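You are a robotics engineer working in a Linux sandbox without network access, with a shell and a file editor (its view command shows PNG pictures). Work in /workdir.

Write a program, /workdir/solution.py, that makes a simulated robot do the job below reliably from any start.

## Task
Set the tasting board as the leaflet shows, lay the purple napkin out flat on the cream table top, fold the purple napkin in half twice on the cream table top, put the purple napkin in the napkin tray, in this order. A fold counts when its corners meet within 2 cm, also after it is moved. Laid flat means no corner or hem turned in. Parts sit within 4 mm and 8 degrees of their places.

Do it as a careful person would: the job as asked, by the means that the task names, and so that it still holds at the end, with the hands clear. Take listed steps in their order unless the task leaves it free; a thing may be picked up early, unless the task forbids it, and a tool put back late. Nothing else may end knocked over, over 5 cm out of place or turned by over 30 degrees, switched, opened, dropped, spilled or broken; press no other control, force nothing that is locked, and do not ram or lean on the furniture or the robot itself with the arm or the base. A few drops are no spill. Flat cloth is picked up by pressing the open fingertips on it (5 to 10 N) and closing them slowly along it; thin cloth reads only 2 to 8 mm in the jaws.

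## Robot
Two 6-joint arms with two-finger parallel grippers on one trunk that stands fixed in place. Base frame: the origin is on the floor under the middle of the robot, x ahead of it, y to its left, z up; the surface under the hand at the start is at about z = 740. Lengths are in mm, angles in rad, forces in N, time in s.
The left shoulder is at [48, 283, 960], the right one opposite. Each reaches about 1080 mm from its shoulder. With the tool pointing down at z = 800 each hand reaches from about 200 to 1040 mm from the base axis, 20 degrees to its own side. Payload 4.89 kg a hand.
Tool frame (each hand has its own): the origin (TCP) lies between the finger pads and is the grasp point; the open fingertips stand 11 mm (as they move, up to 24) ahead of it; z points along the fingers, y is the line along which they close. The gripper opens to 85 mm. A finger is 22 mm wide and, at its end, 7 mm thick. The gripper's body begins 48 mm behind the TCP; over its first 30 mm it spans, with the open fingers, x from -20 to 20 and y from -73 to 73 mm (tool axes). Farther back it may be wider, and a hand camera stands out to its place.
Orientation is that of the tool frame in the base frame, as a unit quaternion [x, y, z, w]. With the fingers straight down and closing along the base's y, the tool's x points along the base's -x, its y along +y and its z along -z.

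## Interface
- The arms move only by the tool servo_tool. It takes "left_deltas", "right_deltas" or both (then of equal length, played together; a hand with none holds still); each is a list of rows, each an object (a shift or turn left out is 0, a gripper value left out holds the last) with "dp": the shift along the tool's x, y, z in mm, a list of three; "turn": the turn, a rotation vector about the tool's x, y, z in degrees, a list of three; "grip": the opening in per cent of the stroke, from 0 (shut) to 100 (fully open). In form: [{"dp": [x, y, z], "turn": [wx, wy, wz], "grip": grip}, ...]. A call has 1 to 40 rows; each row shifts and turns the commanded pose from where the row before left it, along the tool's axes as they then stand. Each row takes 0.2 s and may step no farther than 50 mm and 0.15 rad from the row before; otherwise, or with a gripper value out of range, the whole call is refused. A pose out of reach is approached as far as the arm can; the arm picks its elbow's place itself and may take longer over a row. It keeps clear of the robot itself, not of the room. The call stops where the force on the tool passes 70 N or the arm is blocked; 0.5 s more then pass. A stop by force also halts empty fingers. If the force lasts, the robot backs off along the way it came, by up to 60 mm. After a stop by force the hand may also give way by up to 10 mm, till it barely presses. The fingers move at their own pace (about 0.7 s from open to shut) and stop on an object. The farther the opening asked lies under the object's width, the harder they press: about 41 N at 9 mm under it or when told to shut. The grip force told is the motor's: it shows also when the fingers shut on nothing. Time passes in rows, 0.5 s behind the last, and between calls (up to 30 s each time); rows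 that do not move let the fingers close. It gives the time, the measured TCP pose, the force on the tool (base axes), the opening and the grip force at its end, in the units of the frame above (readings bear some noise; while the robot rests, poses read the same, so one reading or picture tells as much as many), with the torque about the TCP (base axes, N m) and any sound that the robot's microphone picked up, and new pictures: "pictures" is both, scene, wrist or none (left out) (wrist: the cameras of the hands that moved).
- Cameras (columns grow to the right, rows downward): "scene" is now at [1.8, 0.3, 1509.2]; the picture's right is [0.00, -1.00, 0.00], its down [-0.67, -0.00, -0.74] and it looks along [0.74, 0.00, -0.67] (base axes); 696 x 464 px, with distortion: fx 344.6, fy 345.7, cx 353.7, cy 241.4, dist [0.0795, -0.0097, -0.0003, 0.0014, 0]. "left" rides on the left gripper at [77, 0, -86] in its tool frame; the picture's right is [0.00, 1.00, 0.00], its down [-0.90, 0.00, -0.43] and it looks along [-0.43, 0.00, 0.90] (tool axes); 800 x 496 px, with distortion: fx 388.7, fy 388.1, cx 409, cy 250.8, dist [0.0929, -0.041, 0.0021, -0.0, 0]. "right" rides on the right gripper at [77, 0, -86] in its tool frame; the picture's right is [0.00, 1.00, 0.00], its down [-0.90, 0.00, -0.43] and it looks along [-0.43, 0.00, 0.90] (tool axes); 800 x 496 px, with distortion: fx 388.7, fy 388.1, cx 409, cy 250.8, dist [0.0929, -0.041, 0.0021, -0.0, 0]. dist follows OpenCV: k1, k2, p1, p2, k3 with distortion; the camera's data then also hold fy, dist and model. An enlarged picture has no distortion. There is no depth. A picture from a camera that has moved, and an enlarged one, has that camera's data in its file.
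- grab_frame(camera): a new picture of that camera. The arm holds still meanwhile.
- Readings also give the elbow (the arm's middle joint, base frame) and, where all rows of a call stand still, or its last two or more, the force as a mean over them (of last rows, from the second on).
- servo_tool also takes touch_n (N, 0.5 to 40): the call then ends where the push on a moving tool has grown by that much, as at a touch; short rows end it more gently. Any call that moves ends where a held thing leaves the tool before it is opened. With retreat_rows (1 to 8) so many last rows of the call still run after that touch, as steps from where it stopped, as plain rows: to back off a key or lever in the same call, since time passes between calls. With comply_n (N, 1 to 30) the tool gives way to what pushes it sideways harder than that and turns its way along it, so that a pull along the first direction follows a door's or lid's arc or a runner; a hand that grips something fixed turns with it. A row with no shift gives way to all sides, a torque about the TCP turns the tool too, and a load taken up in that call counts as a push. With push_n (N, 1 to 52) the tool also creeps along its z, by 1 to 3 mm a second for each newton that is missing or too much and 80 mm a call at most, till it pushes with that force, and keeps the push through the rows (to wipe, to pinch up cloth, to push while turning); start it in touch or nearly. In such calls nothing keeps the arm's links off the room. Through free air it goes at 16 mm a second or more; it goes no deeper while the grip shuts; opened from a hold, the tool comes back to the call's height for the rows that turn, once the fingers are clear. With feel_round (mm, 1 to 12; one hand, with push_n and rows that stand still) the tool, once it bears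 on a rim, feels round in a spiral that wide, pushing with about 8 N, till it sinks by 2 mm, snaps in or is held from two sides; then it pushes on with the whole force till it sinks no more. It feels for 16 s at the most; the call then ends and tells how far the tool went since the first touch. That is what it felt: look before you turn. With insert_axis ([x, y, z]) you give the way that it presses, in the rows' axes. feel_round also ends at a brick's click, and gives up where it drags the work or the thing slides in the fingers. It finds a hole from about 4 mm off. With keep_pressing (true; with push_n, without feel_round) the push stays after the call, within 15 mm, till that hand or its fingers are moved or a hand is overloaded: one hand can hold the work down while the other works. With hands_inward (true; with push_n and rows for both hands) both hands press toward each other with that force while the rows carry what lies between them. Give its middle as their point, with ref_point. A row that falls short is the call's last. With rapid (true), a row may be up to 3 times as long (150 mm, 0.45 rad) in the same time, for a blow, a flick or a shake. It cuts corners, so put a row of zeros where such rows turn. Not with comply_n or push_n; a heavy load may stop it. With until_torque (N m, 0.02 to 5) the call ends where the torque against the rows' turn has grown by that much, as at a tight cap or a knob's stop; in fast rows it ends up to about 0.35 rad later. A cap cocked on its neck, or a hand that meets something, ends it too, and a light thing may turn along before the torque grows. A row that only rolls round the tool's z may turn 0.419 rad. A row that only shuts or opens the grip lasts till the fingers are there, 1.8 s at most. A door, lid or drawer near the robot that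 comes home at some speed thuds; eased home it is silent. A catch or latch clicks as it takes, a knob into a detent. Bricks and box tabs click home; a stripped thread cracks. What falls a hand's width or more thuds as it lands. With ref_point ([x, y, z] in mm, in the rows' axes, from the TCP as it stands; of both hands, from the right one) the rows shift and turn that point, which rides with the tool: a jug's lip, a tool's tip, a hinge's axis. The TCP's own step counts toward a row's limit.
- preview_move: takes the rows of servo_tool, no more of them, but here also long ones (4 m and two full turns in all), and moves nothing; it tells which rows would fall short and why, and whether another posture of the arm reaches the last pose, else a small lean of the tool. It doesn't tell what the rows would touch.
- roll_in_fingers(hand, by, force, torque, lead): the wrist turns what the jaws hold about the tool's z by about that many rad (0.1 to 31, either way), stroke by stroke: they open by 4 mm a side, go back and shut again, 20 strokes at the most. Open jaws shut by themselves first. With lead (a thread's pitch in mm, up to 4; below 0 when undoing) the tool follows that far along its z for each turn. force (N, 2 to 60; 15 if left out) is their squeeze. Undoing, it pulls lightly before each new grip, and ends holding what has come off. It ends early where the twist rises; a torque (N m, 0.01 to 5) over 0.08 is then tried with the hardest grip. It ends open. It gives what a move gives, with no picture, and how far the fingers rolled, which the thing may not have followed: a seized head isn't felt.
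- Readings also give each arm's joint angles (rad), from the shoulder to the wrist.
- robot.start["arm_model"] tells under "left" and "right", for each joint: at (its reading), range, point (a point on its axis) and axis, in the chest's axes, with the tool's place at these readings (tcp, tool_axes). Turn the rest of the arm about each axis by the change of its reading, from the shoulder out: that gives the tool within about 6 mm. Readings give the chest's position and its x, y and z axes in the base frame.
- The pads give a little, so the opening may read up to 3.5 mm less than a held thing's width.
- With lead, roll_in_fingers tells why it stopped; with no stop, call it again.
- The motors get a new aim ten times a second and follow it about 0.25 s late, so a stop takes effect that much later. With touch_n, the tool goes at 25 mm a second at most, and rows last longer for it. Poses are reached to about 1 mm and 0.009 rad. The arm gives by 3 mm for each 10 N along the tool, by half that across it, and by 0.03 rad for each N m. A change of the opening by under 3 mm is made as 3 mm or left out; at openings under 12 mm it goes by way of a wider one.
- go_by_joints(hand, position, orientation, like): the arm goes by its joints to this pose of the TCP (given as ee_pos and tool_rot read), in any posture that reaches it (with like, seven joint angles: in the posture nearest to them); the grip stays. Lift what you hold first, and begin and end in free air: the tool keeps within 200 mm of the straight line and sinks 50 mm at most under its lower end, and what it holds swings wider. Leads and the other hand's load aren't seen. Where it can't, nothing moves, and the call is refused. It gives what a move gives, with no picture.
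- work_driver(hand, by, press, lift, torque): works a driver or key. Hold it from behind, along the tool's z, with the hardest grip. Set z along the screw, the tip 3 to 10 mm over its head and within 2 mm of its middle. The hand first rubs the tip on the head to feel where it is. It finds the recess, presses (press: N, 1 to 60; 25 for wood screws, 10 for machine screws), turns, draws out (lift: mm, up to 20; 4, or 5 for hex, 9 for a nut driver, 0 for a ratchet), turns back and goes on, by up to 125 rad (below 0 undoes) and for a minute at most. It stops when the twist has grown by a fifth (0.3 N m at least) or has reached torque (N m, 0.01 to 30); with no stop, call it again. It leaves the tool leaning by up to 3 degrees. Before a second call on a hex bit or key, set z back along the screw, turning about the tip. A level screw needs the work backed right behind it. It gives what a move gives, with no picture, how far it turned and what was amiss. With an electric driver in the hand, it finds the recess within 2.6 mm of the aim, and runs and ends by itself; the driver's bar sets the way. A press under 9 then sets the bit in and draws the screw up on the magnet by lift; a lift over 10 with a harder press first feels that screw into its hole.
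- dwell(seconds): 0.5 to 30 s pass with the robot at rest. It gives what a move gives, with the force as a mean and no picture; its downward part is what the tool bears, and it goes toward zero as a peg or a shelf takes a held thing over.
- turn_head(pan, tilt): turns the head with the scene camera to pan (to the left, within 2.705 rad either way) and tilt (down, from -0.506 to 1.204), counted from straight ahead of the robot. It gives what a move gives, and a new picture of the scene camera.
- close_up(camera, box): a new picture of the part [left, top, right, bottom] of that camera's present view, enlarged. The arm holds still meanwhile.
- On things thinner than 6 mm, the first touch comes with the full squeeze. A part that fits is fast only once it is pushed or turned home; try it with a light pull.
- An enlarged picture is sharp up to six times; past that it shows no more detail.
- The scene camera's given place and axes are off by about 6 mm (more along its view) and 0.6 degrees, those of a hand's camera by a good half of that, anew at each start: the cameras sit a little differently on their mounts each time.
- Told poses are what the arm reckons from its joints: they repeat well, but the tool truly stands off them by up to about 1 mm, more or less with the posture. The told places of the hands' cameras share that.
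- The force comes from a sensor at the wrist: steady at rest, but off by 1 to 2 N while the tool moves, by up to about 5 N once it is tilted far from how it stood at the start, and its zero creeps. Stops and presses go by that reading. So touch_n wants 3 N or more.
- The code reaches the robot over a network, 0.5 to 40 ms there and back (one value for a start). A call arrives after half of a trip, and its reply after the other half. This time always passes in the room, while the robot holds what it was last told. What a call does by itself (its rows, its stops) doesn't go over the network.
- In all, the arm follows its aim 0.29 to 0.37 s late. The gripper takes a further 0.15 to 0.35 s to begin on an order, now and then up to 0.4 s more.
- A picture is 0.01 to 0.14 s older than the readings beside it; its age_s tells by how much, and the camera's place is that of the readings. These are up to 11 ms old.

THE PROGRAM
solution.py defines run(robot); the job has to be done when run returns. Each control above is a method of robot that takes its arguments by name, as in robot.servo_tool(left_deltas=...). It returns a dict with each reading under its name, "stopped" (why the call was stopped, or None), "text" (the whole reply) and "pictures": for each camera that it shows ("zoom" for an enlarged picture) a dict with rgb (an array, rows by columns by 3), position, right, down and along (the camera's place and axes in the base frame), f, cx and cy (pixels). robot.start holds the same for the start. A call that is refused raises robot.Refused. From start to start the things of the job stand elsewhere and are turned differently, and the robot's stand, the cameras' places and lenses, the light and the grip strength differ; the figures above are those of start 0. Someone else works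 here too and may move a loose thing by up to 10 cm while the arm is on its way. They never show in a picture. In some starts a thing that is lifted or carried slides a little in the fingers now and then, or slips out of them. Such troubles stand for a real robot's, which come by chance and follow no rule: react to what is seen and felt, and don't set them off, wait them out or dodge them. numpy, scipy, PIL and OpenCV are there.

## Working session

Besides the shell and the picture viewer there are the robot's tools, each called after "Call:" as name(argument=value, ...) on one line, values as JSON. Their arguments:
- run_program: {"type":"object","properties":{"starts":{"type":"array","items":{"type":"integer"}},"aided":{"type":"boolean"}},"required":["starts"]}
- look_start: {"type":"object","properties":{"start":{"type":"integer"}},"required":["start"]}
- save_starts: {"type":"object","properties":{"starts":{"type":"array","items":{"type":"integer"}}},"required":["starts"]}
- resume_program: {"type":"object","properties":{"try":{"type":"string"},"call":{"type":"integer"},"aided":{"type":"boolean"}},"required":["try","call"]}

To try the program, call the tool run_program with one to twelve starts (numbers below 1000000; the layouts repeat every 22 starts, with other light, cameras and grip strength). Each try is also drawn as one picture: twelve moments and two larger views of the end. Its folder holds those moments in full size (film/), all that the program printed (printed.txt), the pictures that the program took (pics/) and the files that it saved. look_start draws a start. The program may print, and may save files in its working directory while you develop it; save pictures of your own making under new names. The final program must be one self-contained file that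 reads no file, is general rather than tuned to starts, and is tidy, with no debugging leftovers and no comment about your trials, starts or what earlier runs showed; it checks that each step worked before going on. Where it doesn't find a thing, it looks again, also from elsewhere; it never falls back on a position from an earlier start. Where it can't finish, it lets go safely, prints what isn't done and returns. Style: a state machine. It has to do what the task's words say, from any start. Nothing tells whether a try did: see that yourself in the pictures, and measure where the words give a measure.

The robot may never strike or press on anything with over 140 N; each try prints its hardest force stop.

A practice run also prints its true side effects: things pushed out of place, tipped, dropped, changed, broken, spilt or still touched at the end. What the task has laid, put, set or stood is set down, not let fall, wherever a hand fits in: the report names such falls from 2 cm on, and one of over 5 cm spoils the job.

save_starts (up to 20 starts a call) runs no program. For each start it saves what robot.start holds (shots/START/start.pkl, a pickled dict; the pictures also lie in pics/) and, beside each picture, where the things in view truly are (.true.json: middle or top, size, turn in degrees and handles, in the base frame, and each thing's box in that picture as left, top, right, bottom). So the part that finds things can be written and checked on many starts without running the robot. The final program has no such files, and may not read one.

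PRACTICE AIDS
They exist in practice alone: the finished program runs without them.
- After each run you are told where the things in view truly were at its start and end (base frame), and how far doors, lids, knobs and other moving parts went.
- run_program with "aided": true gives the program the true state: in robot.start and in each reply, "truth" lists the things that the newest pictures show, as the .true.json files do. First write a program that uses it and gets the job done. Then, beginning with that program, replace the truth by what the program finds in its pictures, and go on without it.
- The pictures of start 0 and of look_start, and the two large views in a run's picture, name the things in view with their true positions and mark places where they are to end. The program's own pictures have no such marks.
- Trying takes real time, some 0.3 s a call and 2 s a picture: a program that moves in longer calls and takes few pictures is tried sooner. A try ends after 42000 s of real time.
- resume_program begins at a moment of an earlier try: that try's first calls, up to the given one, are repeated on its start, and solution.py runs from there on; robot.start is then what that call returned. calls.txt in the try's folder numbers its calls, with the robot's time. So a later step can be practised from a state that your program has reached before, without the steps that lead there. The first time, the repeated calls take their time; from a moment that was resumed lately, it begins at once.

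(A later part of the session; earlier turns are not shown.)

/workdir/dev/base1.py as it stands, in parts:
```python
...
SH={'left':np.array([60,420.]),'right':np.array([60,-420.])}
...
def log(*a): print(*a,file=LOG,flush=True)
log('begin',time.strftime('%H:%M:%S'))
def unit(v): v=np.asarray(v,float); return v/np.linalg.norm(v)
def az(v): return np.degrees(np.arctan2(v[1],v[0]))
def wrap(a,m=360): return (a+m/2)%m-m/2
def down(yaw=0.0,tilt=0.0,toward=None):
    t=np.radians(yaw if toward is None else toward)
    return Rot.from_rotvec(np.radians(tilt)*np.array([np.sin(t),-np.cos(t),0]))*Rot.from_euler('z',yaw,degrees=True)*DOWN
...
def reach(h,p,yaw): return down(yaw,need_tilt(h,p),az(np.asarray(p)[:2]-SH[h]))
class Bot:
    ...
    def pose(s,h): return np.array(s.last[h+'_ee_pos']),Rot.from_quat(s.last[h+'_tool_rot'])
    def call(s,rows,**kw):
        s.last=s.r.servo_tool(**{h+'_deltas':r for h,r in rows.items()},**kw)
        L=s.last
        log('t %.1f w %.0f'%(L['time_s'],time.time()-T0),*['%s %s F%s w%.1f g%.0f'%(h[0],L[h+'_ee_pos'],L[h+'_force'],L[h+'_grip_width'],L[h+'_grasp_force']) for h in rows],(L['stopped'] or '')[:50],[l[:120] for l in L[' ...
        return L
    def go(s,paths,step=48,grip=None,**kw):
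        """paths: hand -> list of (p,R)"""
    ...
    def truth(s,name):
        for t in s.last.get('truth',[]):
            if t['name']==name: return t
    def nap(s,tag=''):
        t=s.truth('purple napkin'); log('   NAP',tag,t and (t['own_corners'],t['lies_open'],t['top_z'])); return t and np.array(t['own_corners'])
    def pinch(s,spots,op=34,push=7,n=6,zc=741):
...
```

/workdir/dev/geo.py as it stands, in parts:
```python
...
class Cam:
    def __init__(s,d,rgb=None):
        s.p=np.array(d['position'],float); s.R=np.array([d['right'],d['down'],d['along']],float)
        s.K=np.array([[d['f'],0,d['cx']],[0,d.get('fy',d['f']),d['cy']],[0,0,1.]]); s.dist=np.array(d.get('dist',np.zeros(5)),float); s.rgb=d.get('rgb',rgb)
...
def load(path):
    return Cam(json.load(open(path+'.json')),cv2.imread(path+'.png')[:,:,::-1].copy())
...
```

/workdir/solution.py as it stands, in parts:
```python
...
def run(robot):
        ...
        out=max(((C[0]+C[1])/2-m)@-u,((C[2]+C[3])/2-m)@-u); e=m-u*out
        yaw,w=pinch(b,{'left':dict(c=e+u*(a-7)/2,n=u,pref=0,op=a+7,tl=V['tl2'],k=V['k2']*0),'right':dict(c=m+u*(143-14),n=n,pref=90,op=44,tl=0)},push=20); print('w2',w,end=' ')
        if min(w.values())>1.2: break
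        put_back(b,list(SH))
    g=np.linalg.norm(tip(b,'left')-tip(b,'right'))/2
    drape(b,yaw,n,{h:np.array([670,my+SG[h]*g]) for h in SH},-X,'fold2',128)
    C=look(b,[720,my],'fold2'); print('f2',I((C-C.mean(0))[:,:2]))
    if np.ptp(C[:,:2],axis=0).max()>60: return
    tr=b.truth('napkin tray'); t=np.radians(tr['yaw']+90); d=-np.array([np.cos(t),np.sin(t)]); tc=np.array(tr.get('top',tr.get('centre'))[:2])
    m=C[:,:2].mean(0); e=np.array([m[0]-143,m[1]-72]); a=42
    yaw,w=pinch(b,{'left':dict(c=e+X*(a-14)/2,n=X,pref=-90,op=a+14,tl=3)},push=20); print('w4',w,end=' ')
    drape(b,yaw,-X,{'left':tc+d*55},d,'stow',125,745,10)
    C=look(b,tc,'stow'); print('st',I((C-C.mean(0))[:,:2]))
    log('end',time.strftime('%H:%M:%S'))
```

```bash
cd /workdir; ls runs | tail -9; cat runs/013_start39/log.txt | cut -c1-220
```

```text
012_start83
013_start105
013_start127
013_start149
013_start17
013_start171
013_start39
013_start61
013_start83
begin 06:57:46
VAR {'a': 40, 'diag': 45, 'pull': 35, 'press': 1, 'tl2': 3, 'a2': 42, 'k2': 0.5}
   NAP  ([[836.0, 75.0, 741.0], [828.0, -16.0, 741.0], [683.0, -28.0, 742.0], [718.0, 160.0, 741.0]], 0.35, 802.0)
t 1.4 w 3 r [664.4, -386.1, 1050.4] F[-0.3, 0.2, -0.2] w48.4 g0  
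t 6.1 w 13 r [691.6, -14.2, 775.8] F[-0.2, 0.2, 0.6] w48.4 g0  
t 15.1 w 92 r [693.2, -12.9, 764.8] F[0.6, 0.3, 17.1] w3.6 g8  
t 16.5 w 108 r [691.9, -13.8, 785.4] F[0.1, 0.4, 0.0] w2.4 g5  
   NAP pinched ([[836.0, 75.0, 741.0], [830.0, -16.0, 741.0], [691.0, -13.0, 762.0], [715.0, 162.0, 741.0]], 0.35, 795.0)
   NAP  ([[836.0, 75.0, 741.0], [830.0, -16.0, 741.0], [691.0, -13.0, 762.0], [715.0, 162.0, 741.0]], 0.35, 795.0)
FIRST right 0 2.4 1
   NAP  ([[836.0, 75.0, 741.0], [830.0, -16.0, 741.0], [691.0, -13.0, 762.0], [715.0, 162.0, 741.0]], 0.35, 795.0)
t 17.9 w 121 l [545.2, 127.8, 1082.1] F[0.2, 0.2, -0.1] w48.4 g0  
t 23.2 w 174 l [717.6, 146.4, 775.4] F[0.1, 0.2, 0.6] w48.4 g0  
t 32.0 w 276 l [718.6, 145.2, 765.4] F[-0.6, -1.0, 16.7] w2.4 g8  
t 33.4 w 296 l [717.3, 146.2, 787.6] F[0.2, 0.5, -0.5] w2.4 g8  
   NAP pinched ([[837.0, 74.0, 741.0], [831.0, -16.0, 741.0], [691.0, -13.0, 762.0], [713.0, 145.0, 762.0]], 0.32, 792.0)
   NAP  ([[837.0, 74.0, 741.0], [831.0, -16.0, 741.0], [691.0, -13.0, 762.0], [713.0, 145.0, 762.0]], 0.32, 792.0)
FIRST left 0 2.4 5
yaw2 {'right': np.float64(135.0), 'left': np.float64(-135.0)}
t 36.2 w 330 l [859.4, 184.2, 1087.9] F[0.1, 0.5, -0.3] w2.4 g8 r [856.0, -49.4, 1088.0] F[0.3, -1.3, 0.6] w2.4 g5  
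t 38.6 w 361 l [860.4, 208.6, 1087.9] F[-0.2, -1.9, -0.2] w2.4 g8 r [856.5, -73.3, 1089.0] F[0.1, 2.0, 0.5] w2.4 g6  
   NAP stretched ([[922.0, 191.0, 804.0], [834.0, -70.0, 815.0], [860.0, -71.0, 1066.0], [858.0, 205.0, 1063.0]], 0.13, 1078.0)
t 44.7 w 427 l [617.6, 208.1, 766.9] F[0.4, -0.1, 1.2] w2.0 g7 r [617.0, -66.5, 767.3] F[0.8, 0.5, 0.0] w2.4 g6  
   NAP laid ([[882.0, 205.0, 741.0], [847.0, -82.0, 741.0], [616.0, -66.0, 744.0], [614.0, 204.0, 742.0]], 0.89, 758.0)
t 47.7 w 458 l [618.0, 207.7, 763.0] F[-0.5, 0.7, 5.1] w45.2 g0 r [617.9, -66.3, 762.6] F[-0.6, -0.2, 4.6] w45.2 g0  
t 48.8 w 466 l [617.9, 208.0, 841.5] F[0.6, 0.5, -0.5] w45.2 g0 r [617.8, -66.9, 840.7] F[0.3, 0.3, -0.2] w44.8 g0  
   NAP released ([[881.0, 205.0, 741.0], [848.0, -82.0, 741.0], [589.0, -69.0, 754.0], [594.0, 209.0, 741.0]], 0.93, 757.0)
t 52.8 w 476 l [560.6, 379.0, 1001.8] F[0.1, -0.3, -0.1] w85.2 g0 r [559.2, -381.5, 999.9] F[-0.2, 0.1, 0.5] w84.8 g0  
t 55.9 w 486 l [710.1, 68.9, 1020.9] F[0.1, 0.7, 0.0] w85.2 g0  
   NAP flat ([[881.0, 205.0, 741.0], [848.0, -82.0, 741.0], [589.0, -69.0, 754.0], [594.0, 209.0, 741.0]], 0.93, 757.0)
   NAP  ([[881.0, 205.0, 741.0], [848.0, -82.0, 741.0], [589.0, -69.0, 754.0], [594.0, 209.0, 741.0]], 0.93, 757.0)
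t 58.4 w 491 l [710.3, 68.1, 1019.7] F[-0.1, 0.2, -0.4] w40.0 g0 r [559.4, -380.6, 999.8] F[-0.3, 0.3, 0.1] w40.4 g0  
t 61.8 w 499 l [734.7, 195.2, 775.4] F[0.3, 0.4, 0.8] w40.0 g0 r [706.5, -40.1, 775.6] F[-0.1, 0.4, 0.6] w40.4 g0  
t 70.2 w 563 l [734.7, 194.7, 765.7] F[-0.5, 0.6, 11.7] w2.0 g30 r [707.3, -40.2, 765.1] F[-0.2, -0.5, 11.6] w0.0 g24  
t 71.6 w 579 l [734.0, 195.5, 787.5] F[0.1, 0.4, -0.4] w1.6 g30 r [706.7, -39.8, 787.2] F[0.2, -0.1, 0.2] w0.0 g24  
   NAP pinched ([[852.0, 229.0, 741.0], [861.0, -63.0, 741.0], [585.0, -67.0, 745.0], [629.0, 213.0, 741.0]], 0.86, 774.0)
t 72.5 w 587 l [732.9, 196.4, 769.6] F[0.0, 0.3, 0.6] w1.6 g30 r [705.6, -39.8, 769.3] F[0.0, 0.3, 0.7] w0.0 g24  
t 73.9 w 599 l [732.9, 196.4, 769.5] F[0.0, 0.2, 0.4] w45.6 g0 r [705.5, -39.8, 769.1] F[0.2, 0.4, 0.6] w44.8 g0  
t 74.9 w 606 l [733.7, 196.3, 839.6] F[0.1, 0.5, -0.3] w45.6 g0 r [706.1, -40.1, 838.8] F[0.4, 0.6, -0.2] w44.8 g0  
   NAP  ([[859.0, 225.0, 741.0], [861.0, -63.0, 741.0], [586.0, -68.0, 745.0], [607.0, 212.0, 741.0]], 0.89, 759.0)
t 76.2 w 608 l [733.7, 196.3, 839.8] F[0.2, 0.4, 0.1] w40.4 g0 r [706.1, -39.7, 839.4] F[0.2, 0.3, 0.1] w40.8 g0  
t 77.4 w 614 l [713.7, 198.2, 772.9] F[0.2, 0.1, 0.2] w40.4 g0 r [715.5, -38.0, 775.8] F[-0.3, 0.2, 0.6] w40.8 g0  
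t 81.6 w 656 l [714.4, 198.1, 765.7] F[0.0, -1.6, 12.5] w2.8 g30 r [716.9, -37.5, 765.0] F[0.9, 2.0, 11.4] w1.6 g30  
t 83.0 w 674 l [713.8, 198.4, 787.8] F[0.1, -0.8, -0.3] w2.8 g30 r [715.8, -38.0, 787.3] F[0.0, 1.1, 0.1] w1.6 g29  
   NAP pinched ([[837.0, 224.0, 741.0], [840.0, -63.0, 741.0], [607.0, -78.0, 745.0], [624.0, 209.0, 742.0]], 0.77, 776.0)
t 87.5 w 718 l [867.8, 149.7, 920.9] F[-0.2, 0.7, -0.1] w2.8 g30 r [632.7, 150.7, 923.6] F[0.6, -0.3, -0.3] w1.6 g30  
t 88.5 w 729 l [867.5, 149.9, 920.1] F[-0.5, 0.3, 0.4] w2.8 g30 r [632.4, 150.3, 919.1] F[0.1, 0.1, 0.4] w1.6 g30  
t 90.8 w 749 l [867.5, 149.8, 919.8] F[-0.4, 0.6, 0.5] w2.8 g30 r [632.4, 150.3, 919.2] F[0.3, 0.1, 0.4] w1.6 g30  
   NAP fold1 hung ([[892.0, 145.0, 766.0], [612.0, 144.0, 762.0], [601.0, 154.0, 771.0], [882.0, 160.0, 804.0]], 0.12, 909.0)
t 94.2 w 791 l [867.0, 16.2, 792.4] F[0.3, 1.1, 0.2] w2.8 g30 r [632.5, 5.3, 785.0] F[0.9, -0.7, 1.1] w1.6 g30  ['left hand out of reach, approached as far as the arm can: row 13 (row 13: joint 3 at its end (1 is at the 
   NAP fold1 held ([[891.0, 107.0, 741.0], [605.0, 137.0, 741.0], [599.0, 136.0, 746.0], [884.0, 107.0, 743.0]], 0.4, 782.0)
t 95.7 w 801 l [867.1, 16.5, 792.5] F[0.0, 0.5, 0.5] w25.6 g0 r [631.5, 5.3, 784.8] F[0.5, -0.7, 1.6] w26.4 g0  
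t 96.7 w 804 l [866.0, 12.2, 800.1] F[0.4, 1.0, 0.4] w25.6 g0 r [632.3, -4.0, 798.8] F[0.9, -0.7, 1.1] w26.4 g0  ['left hand out of reach, approached as far as the arm can: row 2 (row 2: joint 3 at its end (1 is at the s
t 101.8 w 817 l [561.3, 380.8, 1000.8] F[0.3, 0.0, 0.0] w85.2 g0 r [559.4, -380.8, 998.4] F[0.4, 0.5, -0.2] w85.2 g0  
t 104.8 w 827 l [690.2, 70.2, 1019.6] F[-0.2, 0.4, 0.2] w85.2 g0  
   NAP fold1 ([[892.0, 109.0, 741.0], [605.0, 136.0, 741.0], [600.0, 135.0, 746.0], [885.0, 109.0, 743.0]], 0.46, 770.0)
   NAP  ([[892.0, 109.0, 741.0], [605.0, 136.0, 741.0], [600.0, 135.0, 746.0], [885.0, 109.0, 743.0]], 0.46, 770.0)
t 107.2 w 833 l [689.1, 69.5, 1019.3] F[-0.3, 0.6, 0.0] w49.2 g0 r [559.1, -380.7, 998.9] F[0.2, 0.1, 0.1] w44.4 g0  
t 110.4 w 843 l [743.5, 106.7, 774.4] F[0.0, 0.4, 0.3] w49.2 g0 r [732.8, -6.2, 774.9] F[0.2, 0.4, 0.8] w44.4 g0  
t 119.2 w 952 l [744.6, 103.3, 765.3] F[-1.3, -4.0, 20.1] w10.8 g28 r [734.1, -5.0, 765.2] F[-2.2, 2.7, 20.5] w3.2 g9  
t 120.6 w 976 l [743.4, 105.1, 784.4] F[0.4, -0.9, -0.3] w10.8 g27 r [733.2, -5.8, 785.1] F[-0.1, 1.3, 0.0] w2.4 g7  
   NAP pinched ([[887.0, 100.0, 741.0], [612.0, 123.0, 741.0], [609.0, 122.0, 745.0], [880.0, 101.0, 743.0]], 0.41, 784.0)
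t 123.4 w 1007 l [824.1, 125.1, 921.2] F[0.2, -0.7, -0.4] w10.8 g27 r [822.3, 14.7, 922.7] F[0.0, 1.5, 0.3] w2.4 g7  
t 125.8 w 1034 l [823.7, 125.0, 921.3] F[-0.1, -0.8, -0.3] w10.8 g27 r [822.0, 14.7, 923.0] F[-0.1, 1.4, 0.1] w2.4 g7  
   NAP fold2 hung ([[841.0, 171.0, 798.0], [799.0, 157.0, 798.0], [781.0, 161.0, 812.0], [863.0, 174.0, 808.0]], 0.14, 922.0)
t 129.2 w 1074 l [662.0, 124.7, 776.1] F[0.8, -1.9, 0.6] w10.8 g27 r [662.2, 14.5, 774.7] F[-0.4, 1.2, 0.9] w2.8 g7  
   NAP fold2 held ([[804.0, 153.0, 741.0], [737.0, 159.0, 741.0], [713.0, 168.0, 745.0], [797.0, 155.0, 745.0]], 0.27, 778.0)
t 130.6 w 1085 l [661.9, 125.0, 774.9] F[0.8, 0.7, -0.2] w25.6 g0 r [662.1, 14.6, 774.3] F[-0.5, -1.0, 0.3] w25.6 g0  
t 132.7 w 1095 l [648.3, 125.1, 845.5] F[0.7, 0.5, -0.7] w25.6 g0 r [647.2, 14.3, 844.4] F[-0.3, -1.0, 0.2] w25.6 g0  
t 135.7 w 1101 l [560.9, 378.7, 1001.8] F[0.3, -0.1, -0.1] w85.2 g0 r [557.7, -379.8, 1000.2] F[-0.2, 0.4, 0.2] w85.2 g0  
t 138.6 w 1106 l [671.0, 70.6, 1021.5] F[0.2, 0.2, 0.4] w85.2 g0  
   NAP fold2 ([[805.0, 152.0, 741.0], [737.0, 160.0, 741.0], [713.0, 169.0, 745.0], [799.0, 155.0, 744.0]], 0.28, 773.0)
```

View /workdir/runs/013_start39/film.png

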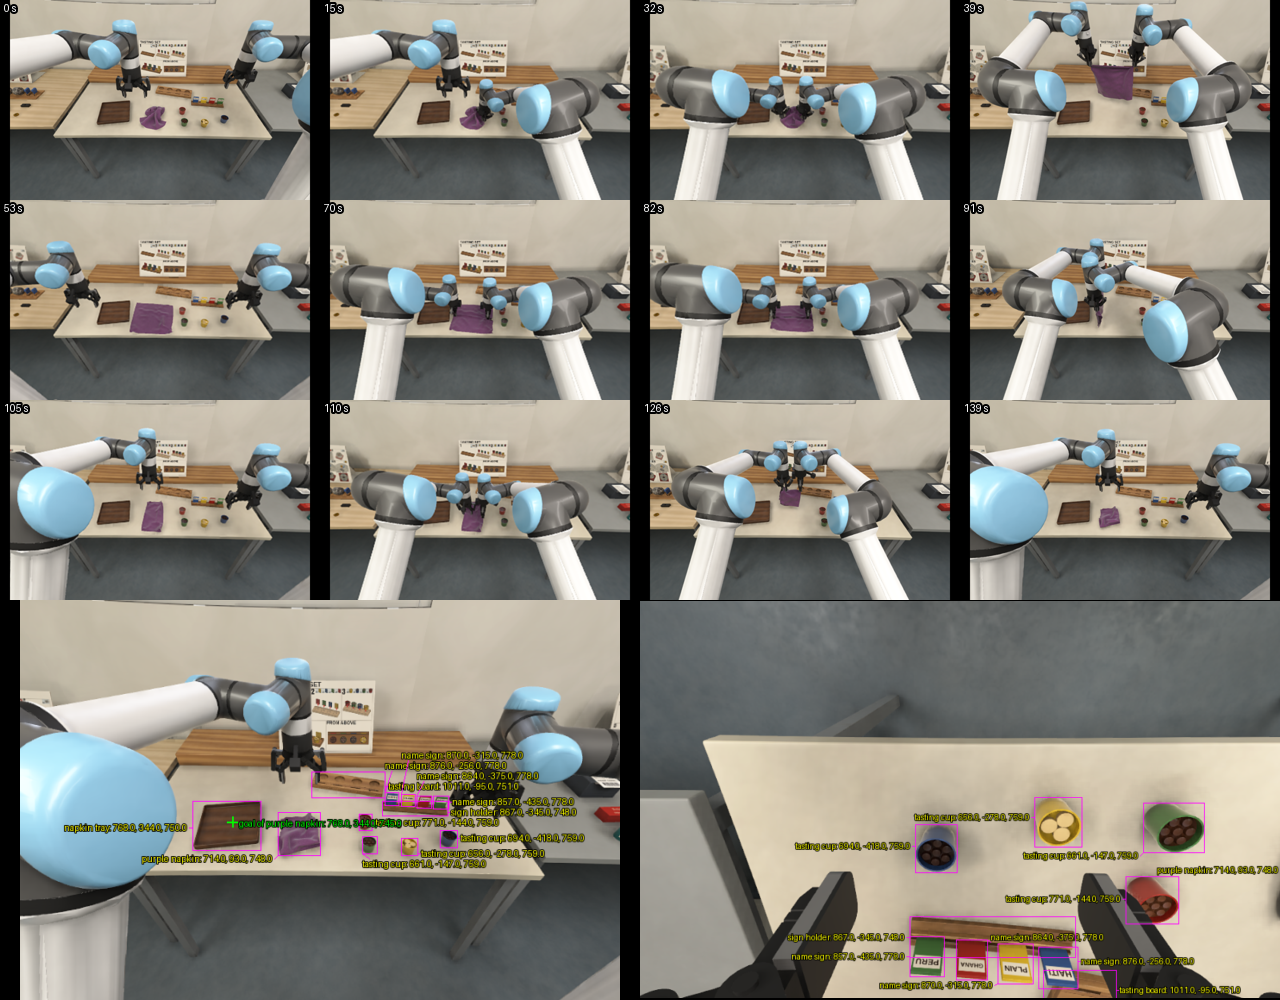

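```bash
cd /workdir; cat dev/sheet.py; for s in 39 127 171 17; do ls runs/013_start$s/pics | grep png | tr '\n' ' '; echo; done; grep -h FIRST runs/013_*/log.txt | tr '\n' ';'; grep -h -E "NAP (laid|released)" runs/013_*/log.txt
```

```text
import sys,glob,cv2,numpy as np,os
# sheet.py out cols width files...
out,cols,w=sys.argv[1],int(sys.argv[2]),int(sys.argv[3])
ims=[]
for f in sys.argv[4:]:
    im=cv2.imread(f); h=int(w*0.64)
    s=min(w/im.shape[1],h/im.shape[0]); im=cv2.resize(im,None,fx=s,fy=s,interpolation=cv2.INTER_AREA)
    c=np.zeros((h,w,3),np.uint8); c[:im.shape[0],:im.shape[1]]=im[:h,:w]
    cv2.putText(c,os.path.basename(f)[:-4],(3,14),0,0.5,(0,0,0),3); cv2.putText(c,os.path.basename(f)[:-4],(3,14),0,0.5,(0,255,255),1)
    ims.append(c)
while len(ims)%cols: ims.append(ims[0]*0)
cv2.imwrite(out,np.vstack([np.hstack(ims[i:i+cols]) for i in range(0,len(ims),cols)]))
000_left.png 000_right.png 000_scene.png 006_right.png 012_left.png 014_scene.png 015_left.png 015_right.png 021_left.png 027_left.png 027_right.png 036_left.png 036_right.png 041_scene.png 042_left.png 042_right.png 047_left.png 054_left.png 054_right.png 057_scene.png 058_left.png 058_right.png 063_left.png 
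000_left.png 000_right.png 000_scene.png 006_right.png 011_left.png 014_scene.png 015_left.png 015_right.png 021_left.png 027_left.png 027_right.png 036_left.png 036_right.png 041_scene.png 042_left.png 042_right.png 048_left.png 054_left.png 054_right.png 057_scene.png 058_left.png 058_right.png 063_left.png 
000_left.png 000_right.png 000_scene.png 005_right.png 011_left.png 014_scene.png 015_left.png 015_right.png 021_left.png 027_left.png 027_right.png 036_left.png 036_right.png 041_scene.png 042_left.png 042_right.png 048_left.png 054_left.png 054_right.png 063_left.png 063_right.png 066_scene.png 067_left.png 067_right.png 072_left.png 
000_left.png 000_right.png 000_scene.png 005_right.png 012_left.png 014_scene.png 015_left.png 015_right.png 021_left.png 027_left.png 027_right.png 032_scene.png 033_left.png 033_right.png 038_left.png 043_left.png 043_right.png 052_left.png 052_right.png 061_left.png 061_right.png 068_scene.png 069_left.png 069_right.png 073_left.png 
FIRST right 0 2.0 4;FIRST left 0 1.6 19;FIRST right 0 1.7 1;FIRST left 0 1.7 2;FIRST right 0 1.5 1;FIRST left 0 1.5 4;FIRST right 0 1.5 1;FIRST left 0 1.5 2;FIRST right 0 1.7 2;FIRST left 0 1.7 1;FIRST right 0 2.4 1;FIRST left 0 2.4 5;FIRST right 0 1.6 6;FIRST left 0 1.6 21;FIRST right 0 1.6 1;FIRST left 0 1.6 27;   NAP laid ([[882.0, 219.0, 741.0], [859.0, -70.0, 741.0], [631.0, -70.0, 747.0], [602.0, 209.0, 748.0]], 0.89, 761.0)
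   NAP released ([[882.0, 219.0, 741.0], [859.0, -70.0, 741.0], [622.0, -74.0, 741.0], [594.0, 213.0, 747.0]], 0.9, 759.0)
   NAP laid ([[883.0, 223.0, 741.0], [875.0, -65.0, 741.0], [617.0, -66.0, 743.0], [617.0, 204.0, 742.0]], 0.93, 757.0)
   NAP released ([[883.0, 223.0, 741.0], [876.0, -65.0, 741.0], [603.0, -76.0, 742.0], [606.0, 213.0, 741.0]], 0.95, 754.0)
   NAP laid ([[881.0, 225.0, 741.0], [874.0, -63.0, 741.0], [617.0, -66.0, 742.0], [615.0, 205.0, 748.0]], 0.92, 758.0)
   NAP released ([[881.0, 225.0, 741.0], [875.0, -62.0, 741.0], [600.0, -75.0, 741.0], [611.0, 212.0, 743.0]], 0.95, 753.0)
   NAP laid ([[883.0, 223.0, 741.0], [867.0, -66.0, 741.0], [630.0, -68.0, 744.0], [629.0, 209.0, 743.0]], 0.88, 757.0)
   NAP released ([[868.0, 246.0, 741.0], [871.0, -42.0, 741.0], [611.0, -62.0, 745.0], [598.0, 225.0, 741.0]], 0.94, 757.0)
   NAP laid ([[872.0, 221.0, 741.0], [854.0, -68.0, 741.0], [617.0, -65.0, 744.0], [617.0, 207.0, 744.0]], 0.91, 757.0)
   NAP released ([[858.0, 244.0, 741.0], [859.0, -45.0, 741.0], [601.0, -62.0, 744.0], [589.0, 223.0, 741.0]], 0.93, 757.0)
   NAP laid ([[882.0, 205.0, 741.0], [847.0, -82.0, 741.0], [616.0, -66.0, 744.0], [614.0, 204.0, 742.0]], 0.89, 758.0)
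   NAP released ([[881.0, 205.0, 741.0], [848.0, -82.0, 741.0], [589.0, -69.0, 754.0], [594.0, 209.0, 741.0]], 0.93, 757.0)
   NAP laid ([[883.0, 206.0, 741.0], [824.0, -76.0, 741.0], [616.0, -61.0, 747.0], [610.0, 186.0, 749.0]], 0.83, 767.0)
   NAP released ([[883.0, 206.0, 741.0], [824.0, -76.0, 741.0], [605.0, -73.0, 741.0], [600.0, 197.0, 741.0]], 0.85, 763.0)
   NAP laid ([[893.0, 224.0, 741.0], [888.0, -65.0, 741.0], [630.0, -65.0, 745.0], [626.0, 193.0, 768.0]], 0.92, 768.0)
   NAP released ([[893.0, 224.0, 741.0], [888.0, -65.0, 741.0], [617.0, -76.0, 741.0], [603.0, 208.0, 741.0]], 0.95, 753.0)
```

```bash
cd /workdir; python3 dev/sheet.py pics/a.png 2 800 runs/013_start127/pics/021_left.png runs/013_start127/pics/048_left.png runs/013_start127/pics/063_left.png runs/013_start17/pics/038_left.png runs/013_start17/pics/021_left.png runs/013_start127/pics/015_left.png
```

```text
(no output)
```

View /workdir/pics/a.png

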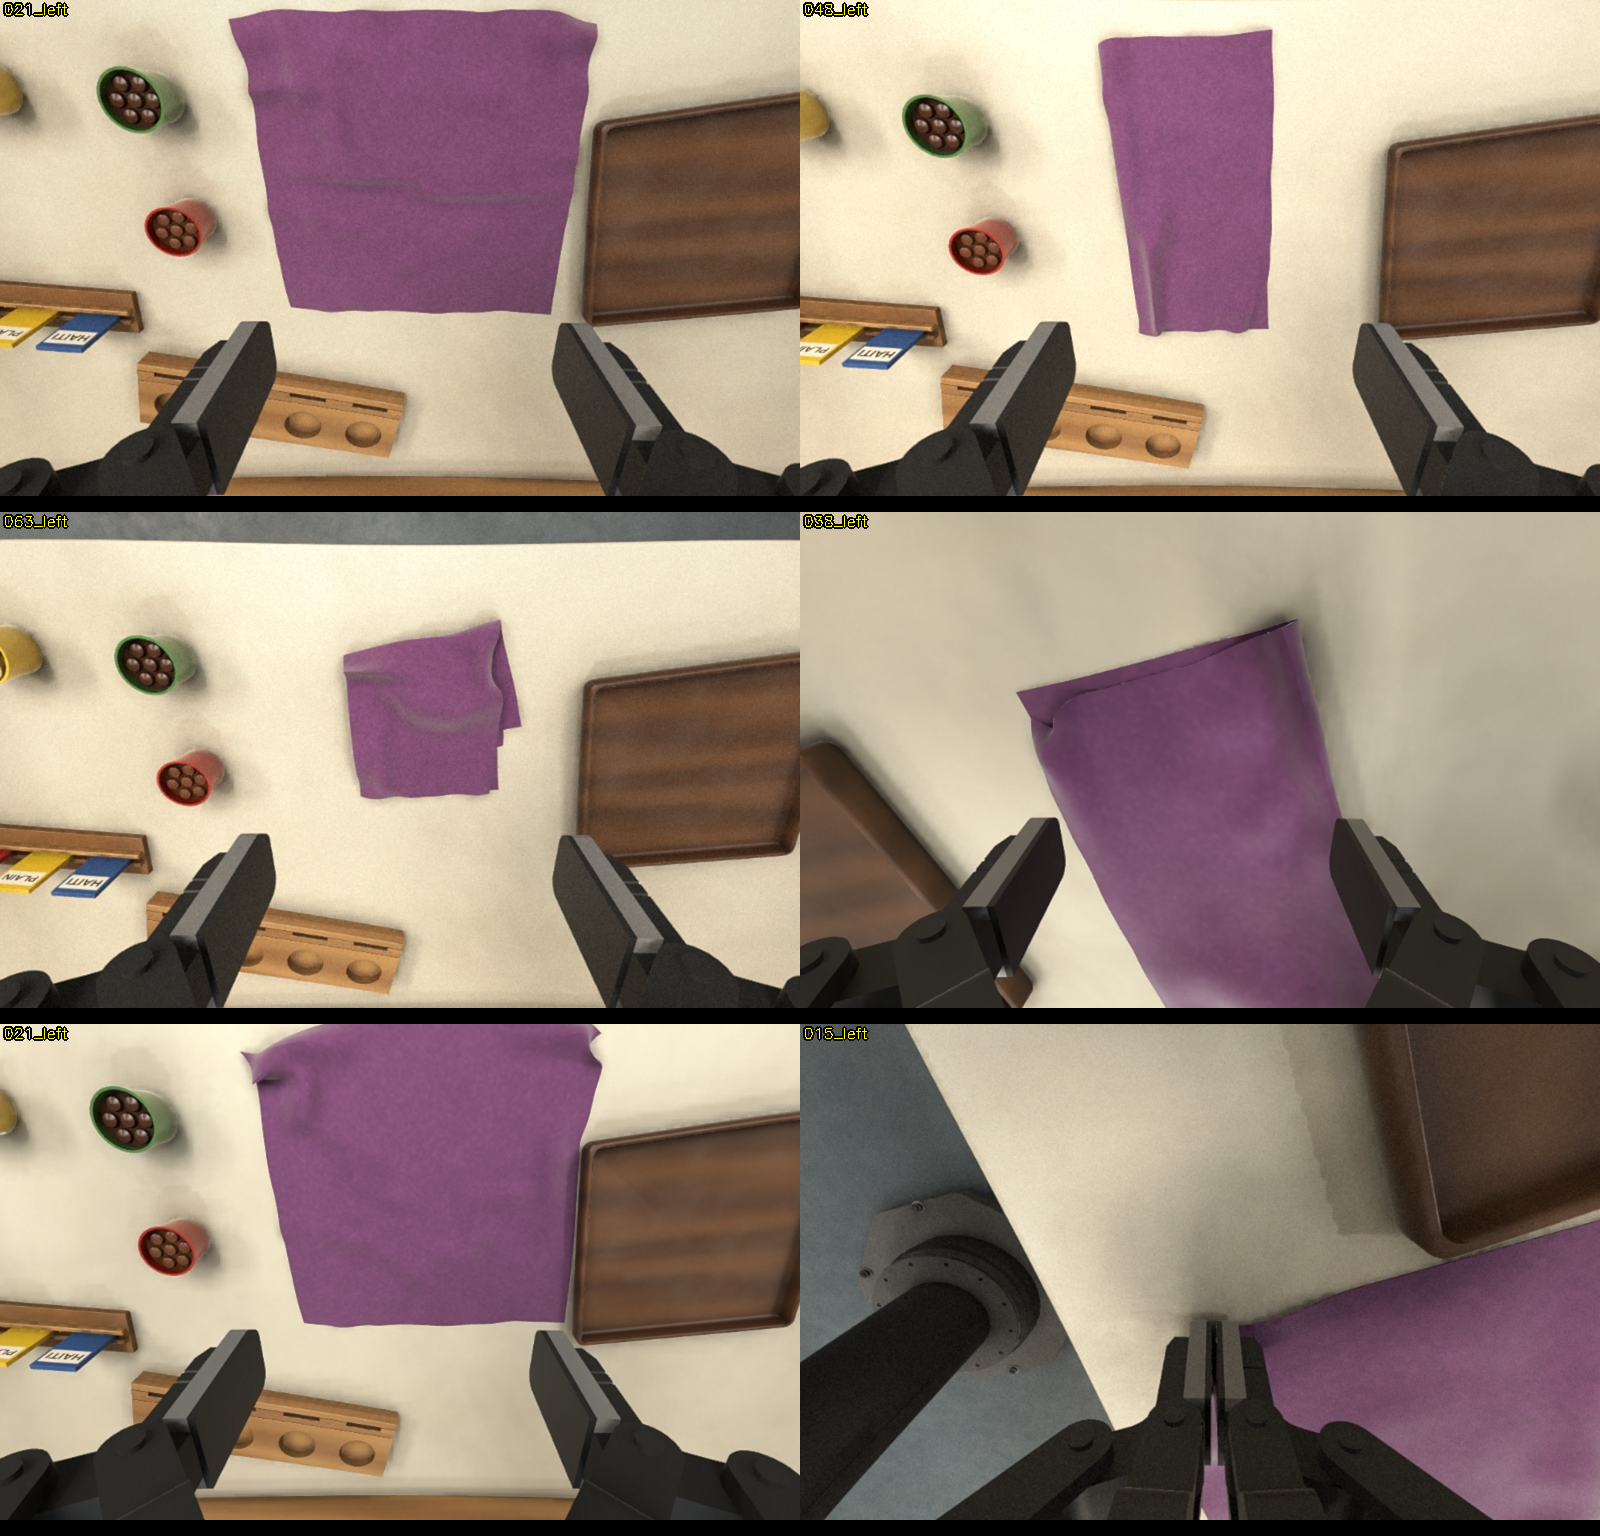

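```bash
cd /workdir; cat > dev/cl7.py <<'EOF'
PARK={'left':([560,380,1000],down(0)),'right':([560,-380,1000],down(0))}
SG={'left':1,'right':-1}
X=np.array([1.,0]); Y=np.array([0,1.])
def look(b,xy,tag):
    b.go({'right':[PARK['right']],'left':[([xy[0]-50,xy[1]+40,1020],down(0))]},grip=85,pictures='wrist')
    return b.nap(tag)
def cyaw(d,pref): return pref+wrap(az(d)+90-pref,180)
def tipat(xy,z,R): return (np.array([xy[0],xy[1],z])-24*R.apply([0,0,1]),R)
def P(h,xy,z,yaw): return tipat(xy,z,reach(h,[xy[0],xy[1],z+24],yaw))
def rot2(v,a): a=np.radians(a); return np.array([v[0]*np.cos(a)-v[1]*np.sin(a),v[0]*np.sin(a)+v[1]*np.cos(a)])
def tip(b,h): p,R=b.pose(h); return p+24*R.apply([0,0,1])
def I(a): return np.round(a).astype(int).tolist()
def zoom(b,h,p,half=45):
    pic=b.last['pictures'].get(h) or b.r.grab_frame(camera=h)['pictures'][h]
    v=np.asarray(p)-pic['position']; z=v@pic['along']; u=pic['cx']+pic['f']*(v@pic['right'])/z; w=pic['cy']+pic['f']*(v@pic['down'])/z; r=half*pic['f']/z
    H,W=pic['rgb'].shape[:2]
    try: b.r.close_up(camera=h,box=[int(max(0,u-r*1.5)),int(max(0,w-r)),int(min(W,u+r*1.5)),int(min(H,w+r))])
    except Exception as e: log('zoom',e)
def pinch(b,spots,push=12,lift=25,steps=2):
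    paths={}; rows={}; yaws={}
    for h,s in spots.items():
        yaws[h]=cyaw(s['n'],s['pref']); R=down(yaws[h],s['tl'],az(s['n'])); op=s['op']
        paths[h]=[tipat(s['c'],800,R),tipat(s['c'],749,R)]
        seq=list(np.linspace(op,13,steps+1))+[0]
        sh=[0]+[s.get('k',0)*(w0-w1) for w0,w1 in zip(seq,seq[1:])]; seq=seq[1:]+[0]
        rows[h]=[{'grip':op/.85}]*2+[{'dp':(R.inv().apply([*(s['n']*(q+.02)),0])*[1,1,0]).tolist(),'grip':w1/.85} for q,w1 in zip(sh,seq)]+[{'dp':[0.02*(-1)**i,0,0]} for i in range(3)]
    b.call({h:[{'grip':s['op']/.85}] for h,s in spots.items()})
    b.go(paths)
    b.call(rows,push_n=push); log('   TQ',*[b.last[h+'_torque'] for h in spots])
    for h in spots:
        p,R=b.pose(h); b.cmd[h]=(p+b.cmd[h][1].apply([0,0,.3*push]),b.cmd[h][1])
    b.go({h:[tipat(tip(b,h),745,b.cmd[h][1]),tipat(tip(b,h),741+lift,b.cmd[h][1])] for h in spots},step=10,pictures='wrist'); b.nap('pinched')
    return yaws,{h:b.last[h+'_grip_width'] for h in spots}
def release(b,ns,mode,op=34):
    """ns: hand -> inward direction"""
    rows={}
    for h,n in ns.items():
        R=b.cmd[h][1]; q=(R.inv().apply([*(-n*(op/8 if mode else .02)),0])*[1,1,0]).tolist()
        rows[h]=[{}]*(2 if mode==2 else 0)+[{'dp':[.02,0,0],'grip':14/.85}]+[{'dp':q,'grip':min(op,14+7*(i+1))/.85} for i in range(4)]+[{}]
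    b.call(rows,**({'push_n':4} if mode==2 else {}))
    for h in ns: b.cmd[h]=(b.pose(h)[0],b.cmd[h][1])
    b.go({h:[(b.cmd[h][0]+[0,0,15],None),(b.cmd[h][0]+[0,0,70],None)] for h in ns},step=20,pictures='wrist'); b.nap('released')
def put_back(b,ns):
    b.go({h:[tipat(tip(b,h),746,b.cmd[h][1])] for h in ns}); release(b,ns,1)
def corner(c,n,pref,a,tl,k): return dict(c=c[:2]+n*(a-8)/2,n=n,pref=pref,op=a+8,tl=tl,k=k)
def stretch(b,yaw,z,most):
    t={h:tip(b,h)[:2] for h in SH}; u=unit(t['left']-t['right']); m=(t['left']+t['right'])/2
    b.go({h:[P(h,m+SG[h]*u*most/2,z,yaw[h])] for h in SH},step=3,touch_n=3)
    w=np.linalg.norm(tip(b,'left')-tip(b,'right'))/2; log('STRETCH',round(2*w)); return w-3
def lay(b,my,V):
    yaw={}; ns={}
    for h,i in(('right',2),('left',3)):
        for k in range(4):
            C=b.nap(); d=unit(np.array(b.truth('purple napkin')['centre'][:2])-C[i,:2])
            y,w=pinch(b,{h:corner(C[i],d,az(d)-SG[h]*90,V['a'],1.2,V['k'])},push=V['push'],steps=V['steps']); e=np.linalg.norm(b.nap()[i]-tip(b,h)); log('FIRST',h,k,w[h],round(e))
            if w[h]>1.2 and e<30: yaw[h]=y[h]+wrap(-SG[h]*45-az(d)); ns[h]=rot2(X,-SG[h]*45); break
            put_back(b,{h:d})
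        else: return False
    b.go({h:[(b.cmd[h][0]+[0,0,70],None),P(h,[780,my+SG[h]*115],1040,yaw[h]),P(h,[880,my+SG[h]*115],1040,yaw[h])] for h in SH},step=35)
    w=stretch(b,yaw,1040,280)
    b.go({h:[P(h,[975,my+SG[h]*w],1035,yaw[h])] for h in SH},step=12); b.r.dwell(seconds=1.5); b.call({h:[{}] for h in SH},pictures='scene'); b.nap('hung')
    b.go({h:[P(h,[x,my+SG[h]*w],z,yaw[h]) for x,z in [(975,1020),(875,985),(685,810),(645,775),(640,746),(620,745)]] for h in SH},step=20,pictures='wrist'); b.nap('laid')
    release(b,ns,V['rel'])
    return True
def vlay(b,yaw,ns,d0,d,mid,w,pairs,V,tag,z1):
    """d0: natural direction now; d: at laying"""
    turn=wrap(az(d)-az(d0)); u=rot2(d,-90); t={h:tip(b,h)[:2] for h in SH}; m=(t['left']+t['right'])/2; u0=rot2(d0,-90); w0=np.linalg.norm(t['left']-t['right'])/2
    b.go({h:[P(h,m-d0*60+SG[h]*u0*w0,840,yaw[h]),P(h,m-d0*130+SG[h]*u0*w0,1035,yaw[h])] for h in SH},step=30)
    w=stretch(b,yaw,1035,w); m=m-d0*130
    b.go({h:[P(h,m+(mid+d*130-m)*f+SG[h]*rot2(u0,turn*f)*w,1035,yaw[h]+turn*f) for f in np.linspace(0,1,7)] for h in SH},step=20)
    yaw={h:yaw[h]+turn for h in SH}; ns={h:rot2(ns[h],turn) for h in SH}
    b.r.dwell(seconds=1.5); b.call({h:[{}] for h in SH},pictures='scene'); b.nap(tag+' hung')
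    b.go({h:[P(h,mid+d*s+SG[h]*u*w,z,yaw[h]) for s,z in [(130,1022),(20,985),(-135,860),(-90,862)]] for h in SH},step=20,pictures='wrist'); C=b.nap(tag+' back')
    for stage in range(2):
        aim={h:C[pairs[h],:2].mean(0)-d*15 for h in pairs}
        if len(aim)==1: c=aim['left']-u*(7+w)
        else: c=(aim['left']+aim['right'])/2; u=unit(aim['left']-aim['right'])
        way=[(-85,850),(-35,800)] if stage==0 else [(-6,772),(-6,z1+1),(0,z1)]
        b.go({h:[P(h,c+d*s+SG[h]*u*w,z,yaw[h]) for s,z in way] for h in SH},step=15,pictures='wrist'); C=b.nap(tag+' over')
    log('AIM',tag,*[I(tip(b,h)) for h in SH])
    release(b,ns,V['rel'])
def errs(C,pairs): return [round(float(np.linalg.norm(C[i,:2]-C[j,:2]))) for i,j in pairs]
def oblique(b,c,d):
    R=down(az(-d),25,az(-d)); b.go({'right':[PARK['right']],'left':[([*(c[:2]+d*10),860],R)]},grip=85,pictures='wrist'); zoom(b,'left',c,35)
def run(robot):
    b=Bot(robot)
    rng=np.random.default_rng(int(robot.start['pictures']['scene']['rgb'].sum())+7)
    ch=lambda *x:x[rng.integers(len(x))]
    V=dict(a=ch(28,34),k=ch(0,.5),push=ch(10,16),steps=ch(2,5),rel=ch(0,1,2),tl2=ch(1.2,2.2),stow=ch(0,1,2)); log('VAR',V); print(list(V.values()))
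    my=60
    if not lay(b,my,V): return
    C=look(b,[760,my],'flat'); op=b.truth('purple napkin')['lies_open']; e=errs(C,((0,1),(1,2),(2,3),(3,0))); print('flat',op,e,end=' ')
    for k in range(3):
        C=b.nap(); ns={'left':unit((C[1]-C[3])[:2]),'right':unit((C[0]-C[2])[:2])}
        yaw,w=pinch(b,{'left':corner(C[3],ns['left'],45,V['a'],1.2,V['k']),'right':corner(C[2],ns['right'],135,V['a'],1.2,V['k'])},push=V['push'],steps=V['steps'])
        C=b.nap(); log('P1',w,I(C[3]-tip(b,'left')),I(C[2]-tip(b,'right')))
        if min(w.values())>1.2: break
        put_back(b,ns)
    else: return
    vlay(b,yaw,ns,-X,Y,np.array([750.,my]),280,{'left':[0],'right':[1]},V,'fold1',748)
    C=look(b,[740,my],'fold1'); e=errs(C,((0,3),(1,2))); print('f1',I(C[3]-C[0])[:2],I(C[2]-C[1])[:2],end=' ')
    zoom(b,'left',C[1]); oblique(b,C[1],unit(Y*.5-X))
    if max(e)>45: return
    for k in range(3):
        C=b.nap(); n=unit((C[0]+C[3]-C[1]-C[2])[:2]); u=rot2(n,90); dg=unit(n-u)
        c=(C[1,:2]+C[2,:2])/2; c=c+dg*min((C[1,:2]-c)@dg,(C[2,:2]-c)@dg); ns={'left':dg,'right':n}
        e=(C[1,:2]+C[2,:2])/2-u*128
        yaw,w=pinch(b,{'left':corner(c,dg,-135,V['a']+4,V['tl2'],V['k']),'right':corner(e,n,90,V['a']+4,V['tl2'],V['k'])},push=V['push'],steps=V['steps'])
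        C=b.nap(); log('P2',w,I(C[1]-tip(b,'left')),I(C[2]-tip(b,'left'))); print('w2',list(w.values()),I(C[1:3,2]),end=' ')
        if min(w.values())>1.2 and C[1:3,2].min()>752: break
        put_back(b,ns)
    else: return
    vlay(b,yaw,ns,-n,-X,np.array([745.,my]),125,{'left':[0,3]},V,'fold2',752)
    C=look(b,[740,my],'fold2'); print('f2',I((C-C.mean(0))[:,:2]),end=' ')
    zoom(b,'left',C.mean(0)); oblique(b,C.mean(0),unit(Y*.5-X))
    if np.ptp(C[:,:2],axis=0).max()>50: return
    tr=b.truth('napkin tray') or [t for t in robot.start['truth'] if t['name']=='napkin tray'][0]; tc=np.array(tr.get('top',tr.get('centre'))[:2]); a=wrap(tr['yaw'],90)
    m=C[:,:2].mean(0); dg=unit(X-Y); out=m+dg*((C[:,:2]-m)@dg).min()
    e,n,d,L,end=[(m+[143,-72],-X,rot2(X,a),125,60),(out,dg,rot2(X,a+135),180,85),(m+[140,-140],-dg,rot2(X,a+45),180,85)][V['stow']]
    yaw,w=pinch(b,{'left':corner(e,n,-90 if V['stow']==1 else -45,42,3,V['k'])},push=V['push'],steps=V['steps']); print('w4',w['left'],I(b.nap()[:,2]),end=' ')
    turn=wrap(az(d)-az(-n)); y=yaw['left']+turn; rim=100 if V['stow']==0 else 141; h='left'
    b.go({h:[P(h,tip(b,h)[:2]+n*40,740+L+45,yaw[h]),P(h,tc-d*(rim+40),740+L+45,y)]},step=20); b.r.dwell(seconds=1); b.call({h:[{}]},pictures='scene'); b.nap('stow hung')
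    b.go({h:[P(h,tc+d*s,z,y) for s,z in[(-rim-40,740+L),(-rim+40,740+L-10),(end-25,800),(end,757)]]},step=15,pictures='wrist'); b.nap('stow held')
    release(b,{h:-d},V['rel'],28)
    C=look(b,tc,'stow'); print('st',I((C-C.mean(0))[:,:2]))
    log('end',time.strftime('%H:%M:%S'))
EOF
cat dev/base1.py dev/cl7.py > solution.py; python3 -m py_compile solution.py; python3 - <<'EOF'
import pickle
s=pickle.load(open('/workdir/shots/17/start.pkl','rb'))
print(s['pictures']['left'].keys()); print({k:type(v) for k,v in s['pictures']['left'].items()})
EOF
```

```text
dict_keys(['position', 'right', 'down', 'along', 'f', 'cx', 'cy', 'fy', 'dist', 'model', 'age_s', 'rgb'])
{'position': <class 'numpy.ndarray'>, 'right': <class 'numpy.ndarray'>, 'down': <class 'numpy.ndarray'>, 'along': <class 'numpy.ndarray'>, 'f': <class 'float'>, 'cx': <class 'float'>, 'cy': <class 'float'>, 'fy': <class 'float'>, 'dist': <class 'numpy.ndarray'>, 'model': <class 'str'>, 'age_s': <class 'float'>, 'rgb': <class 'numpy.ndarray'>}
```

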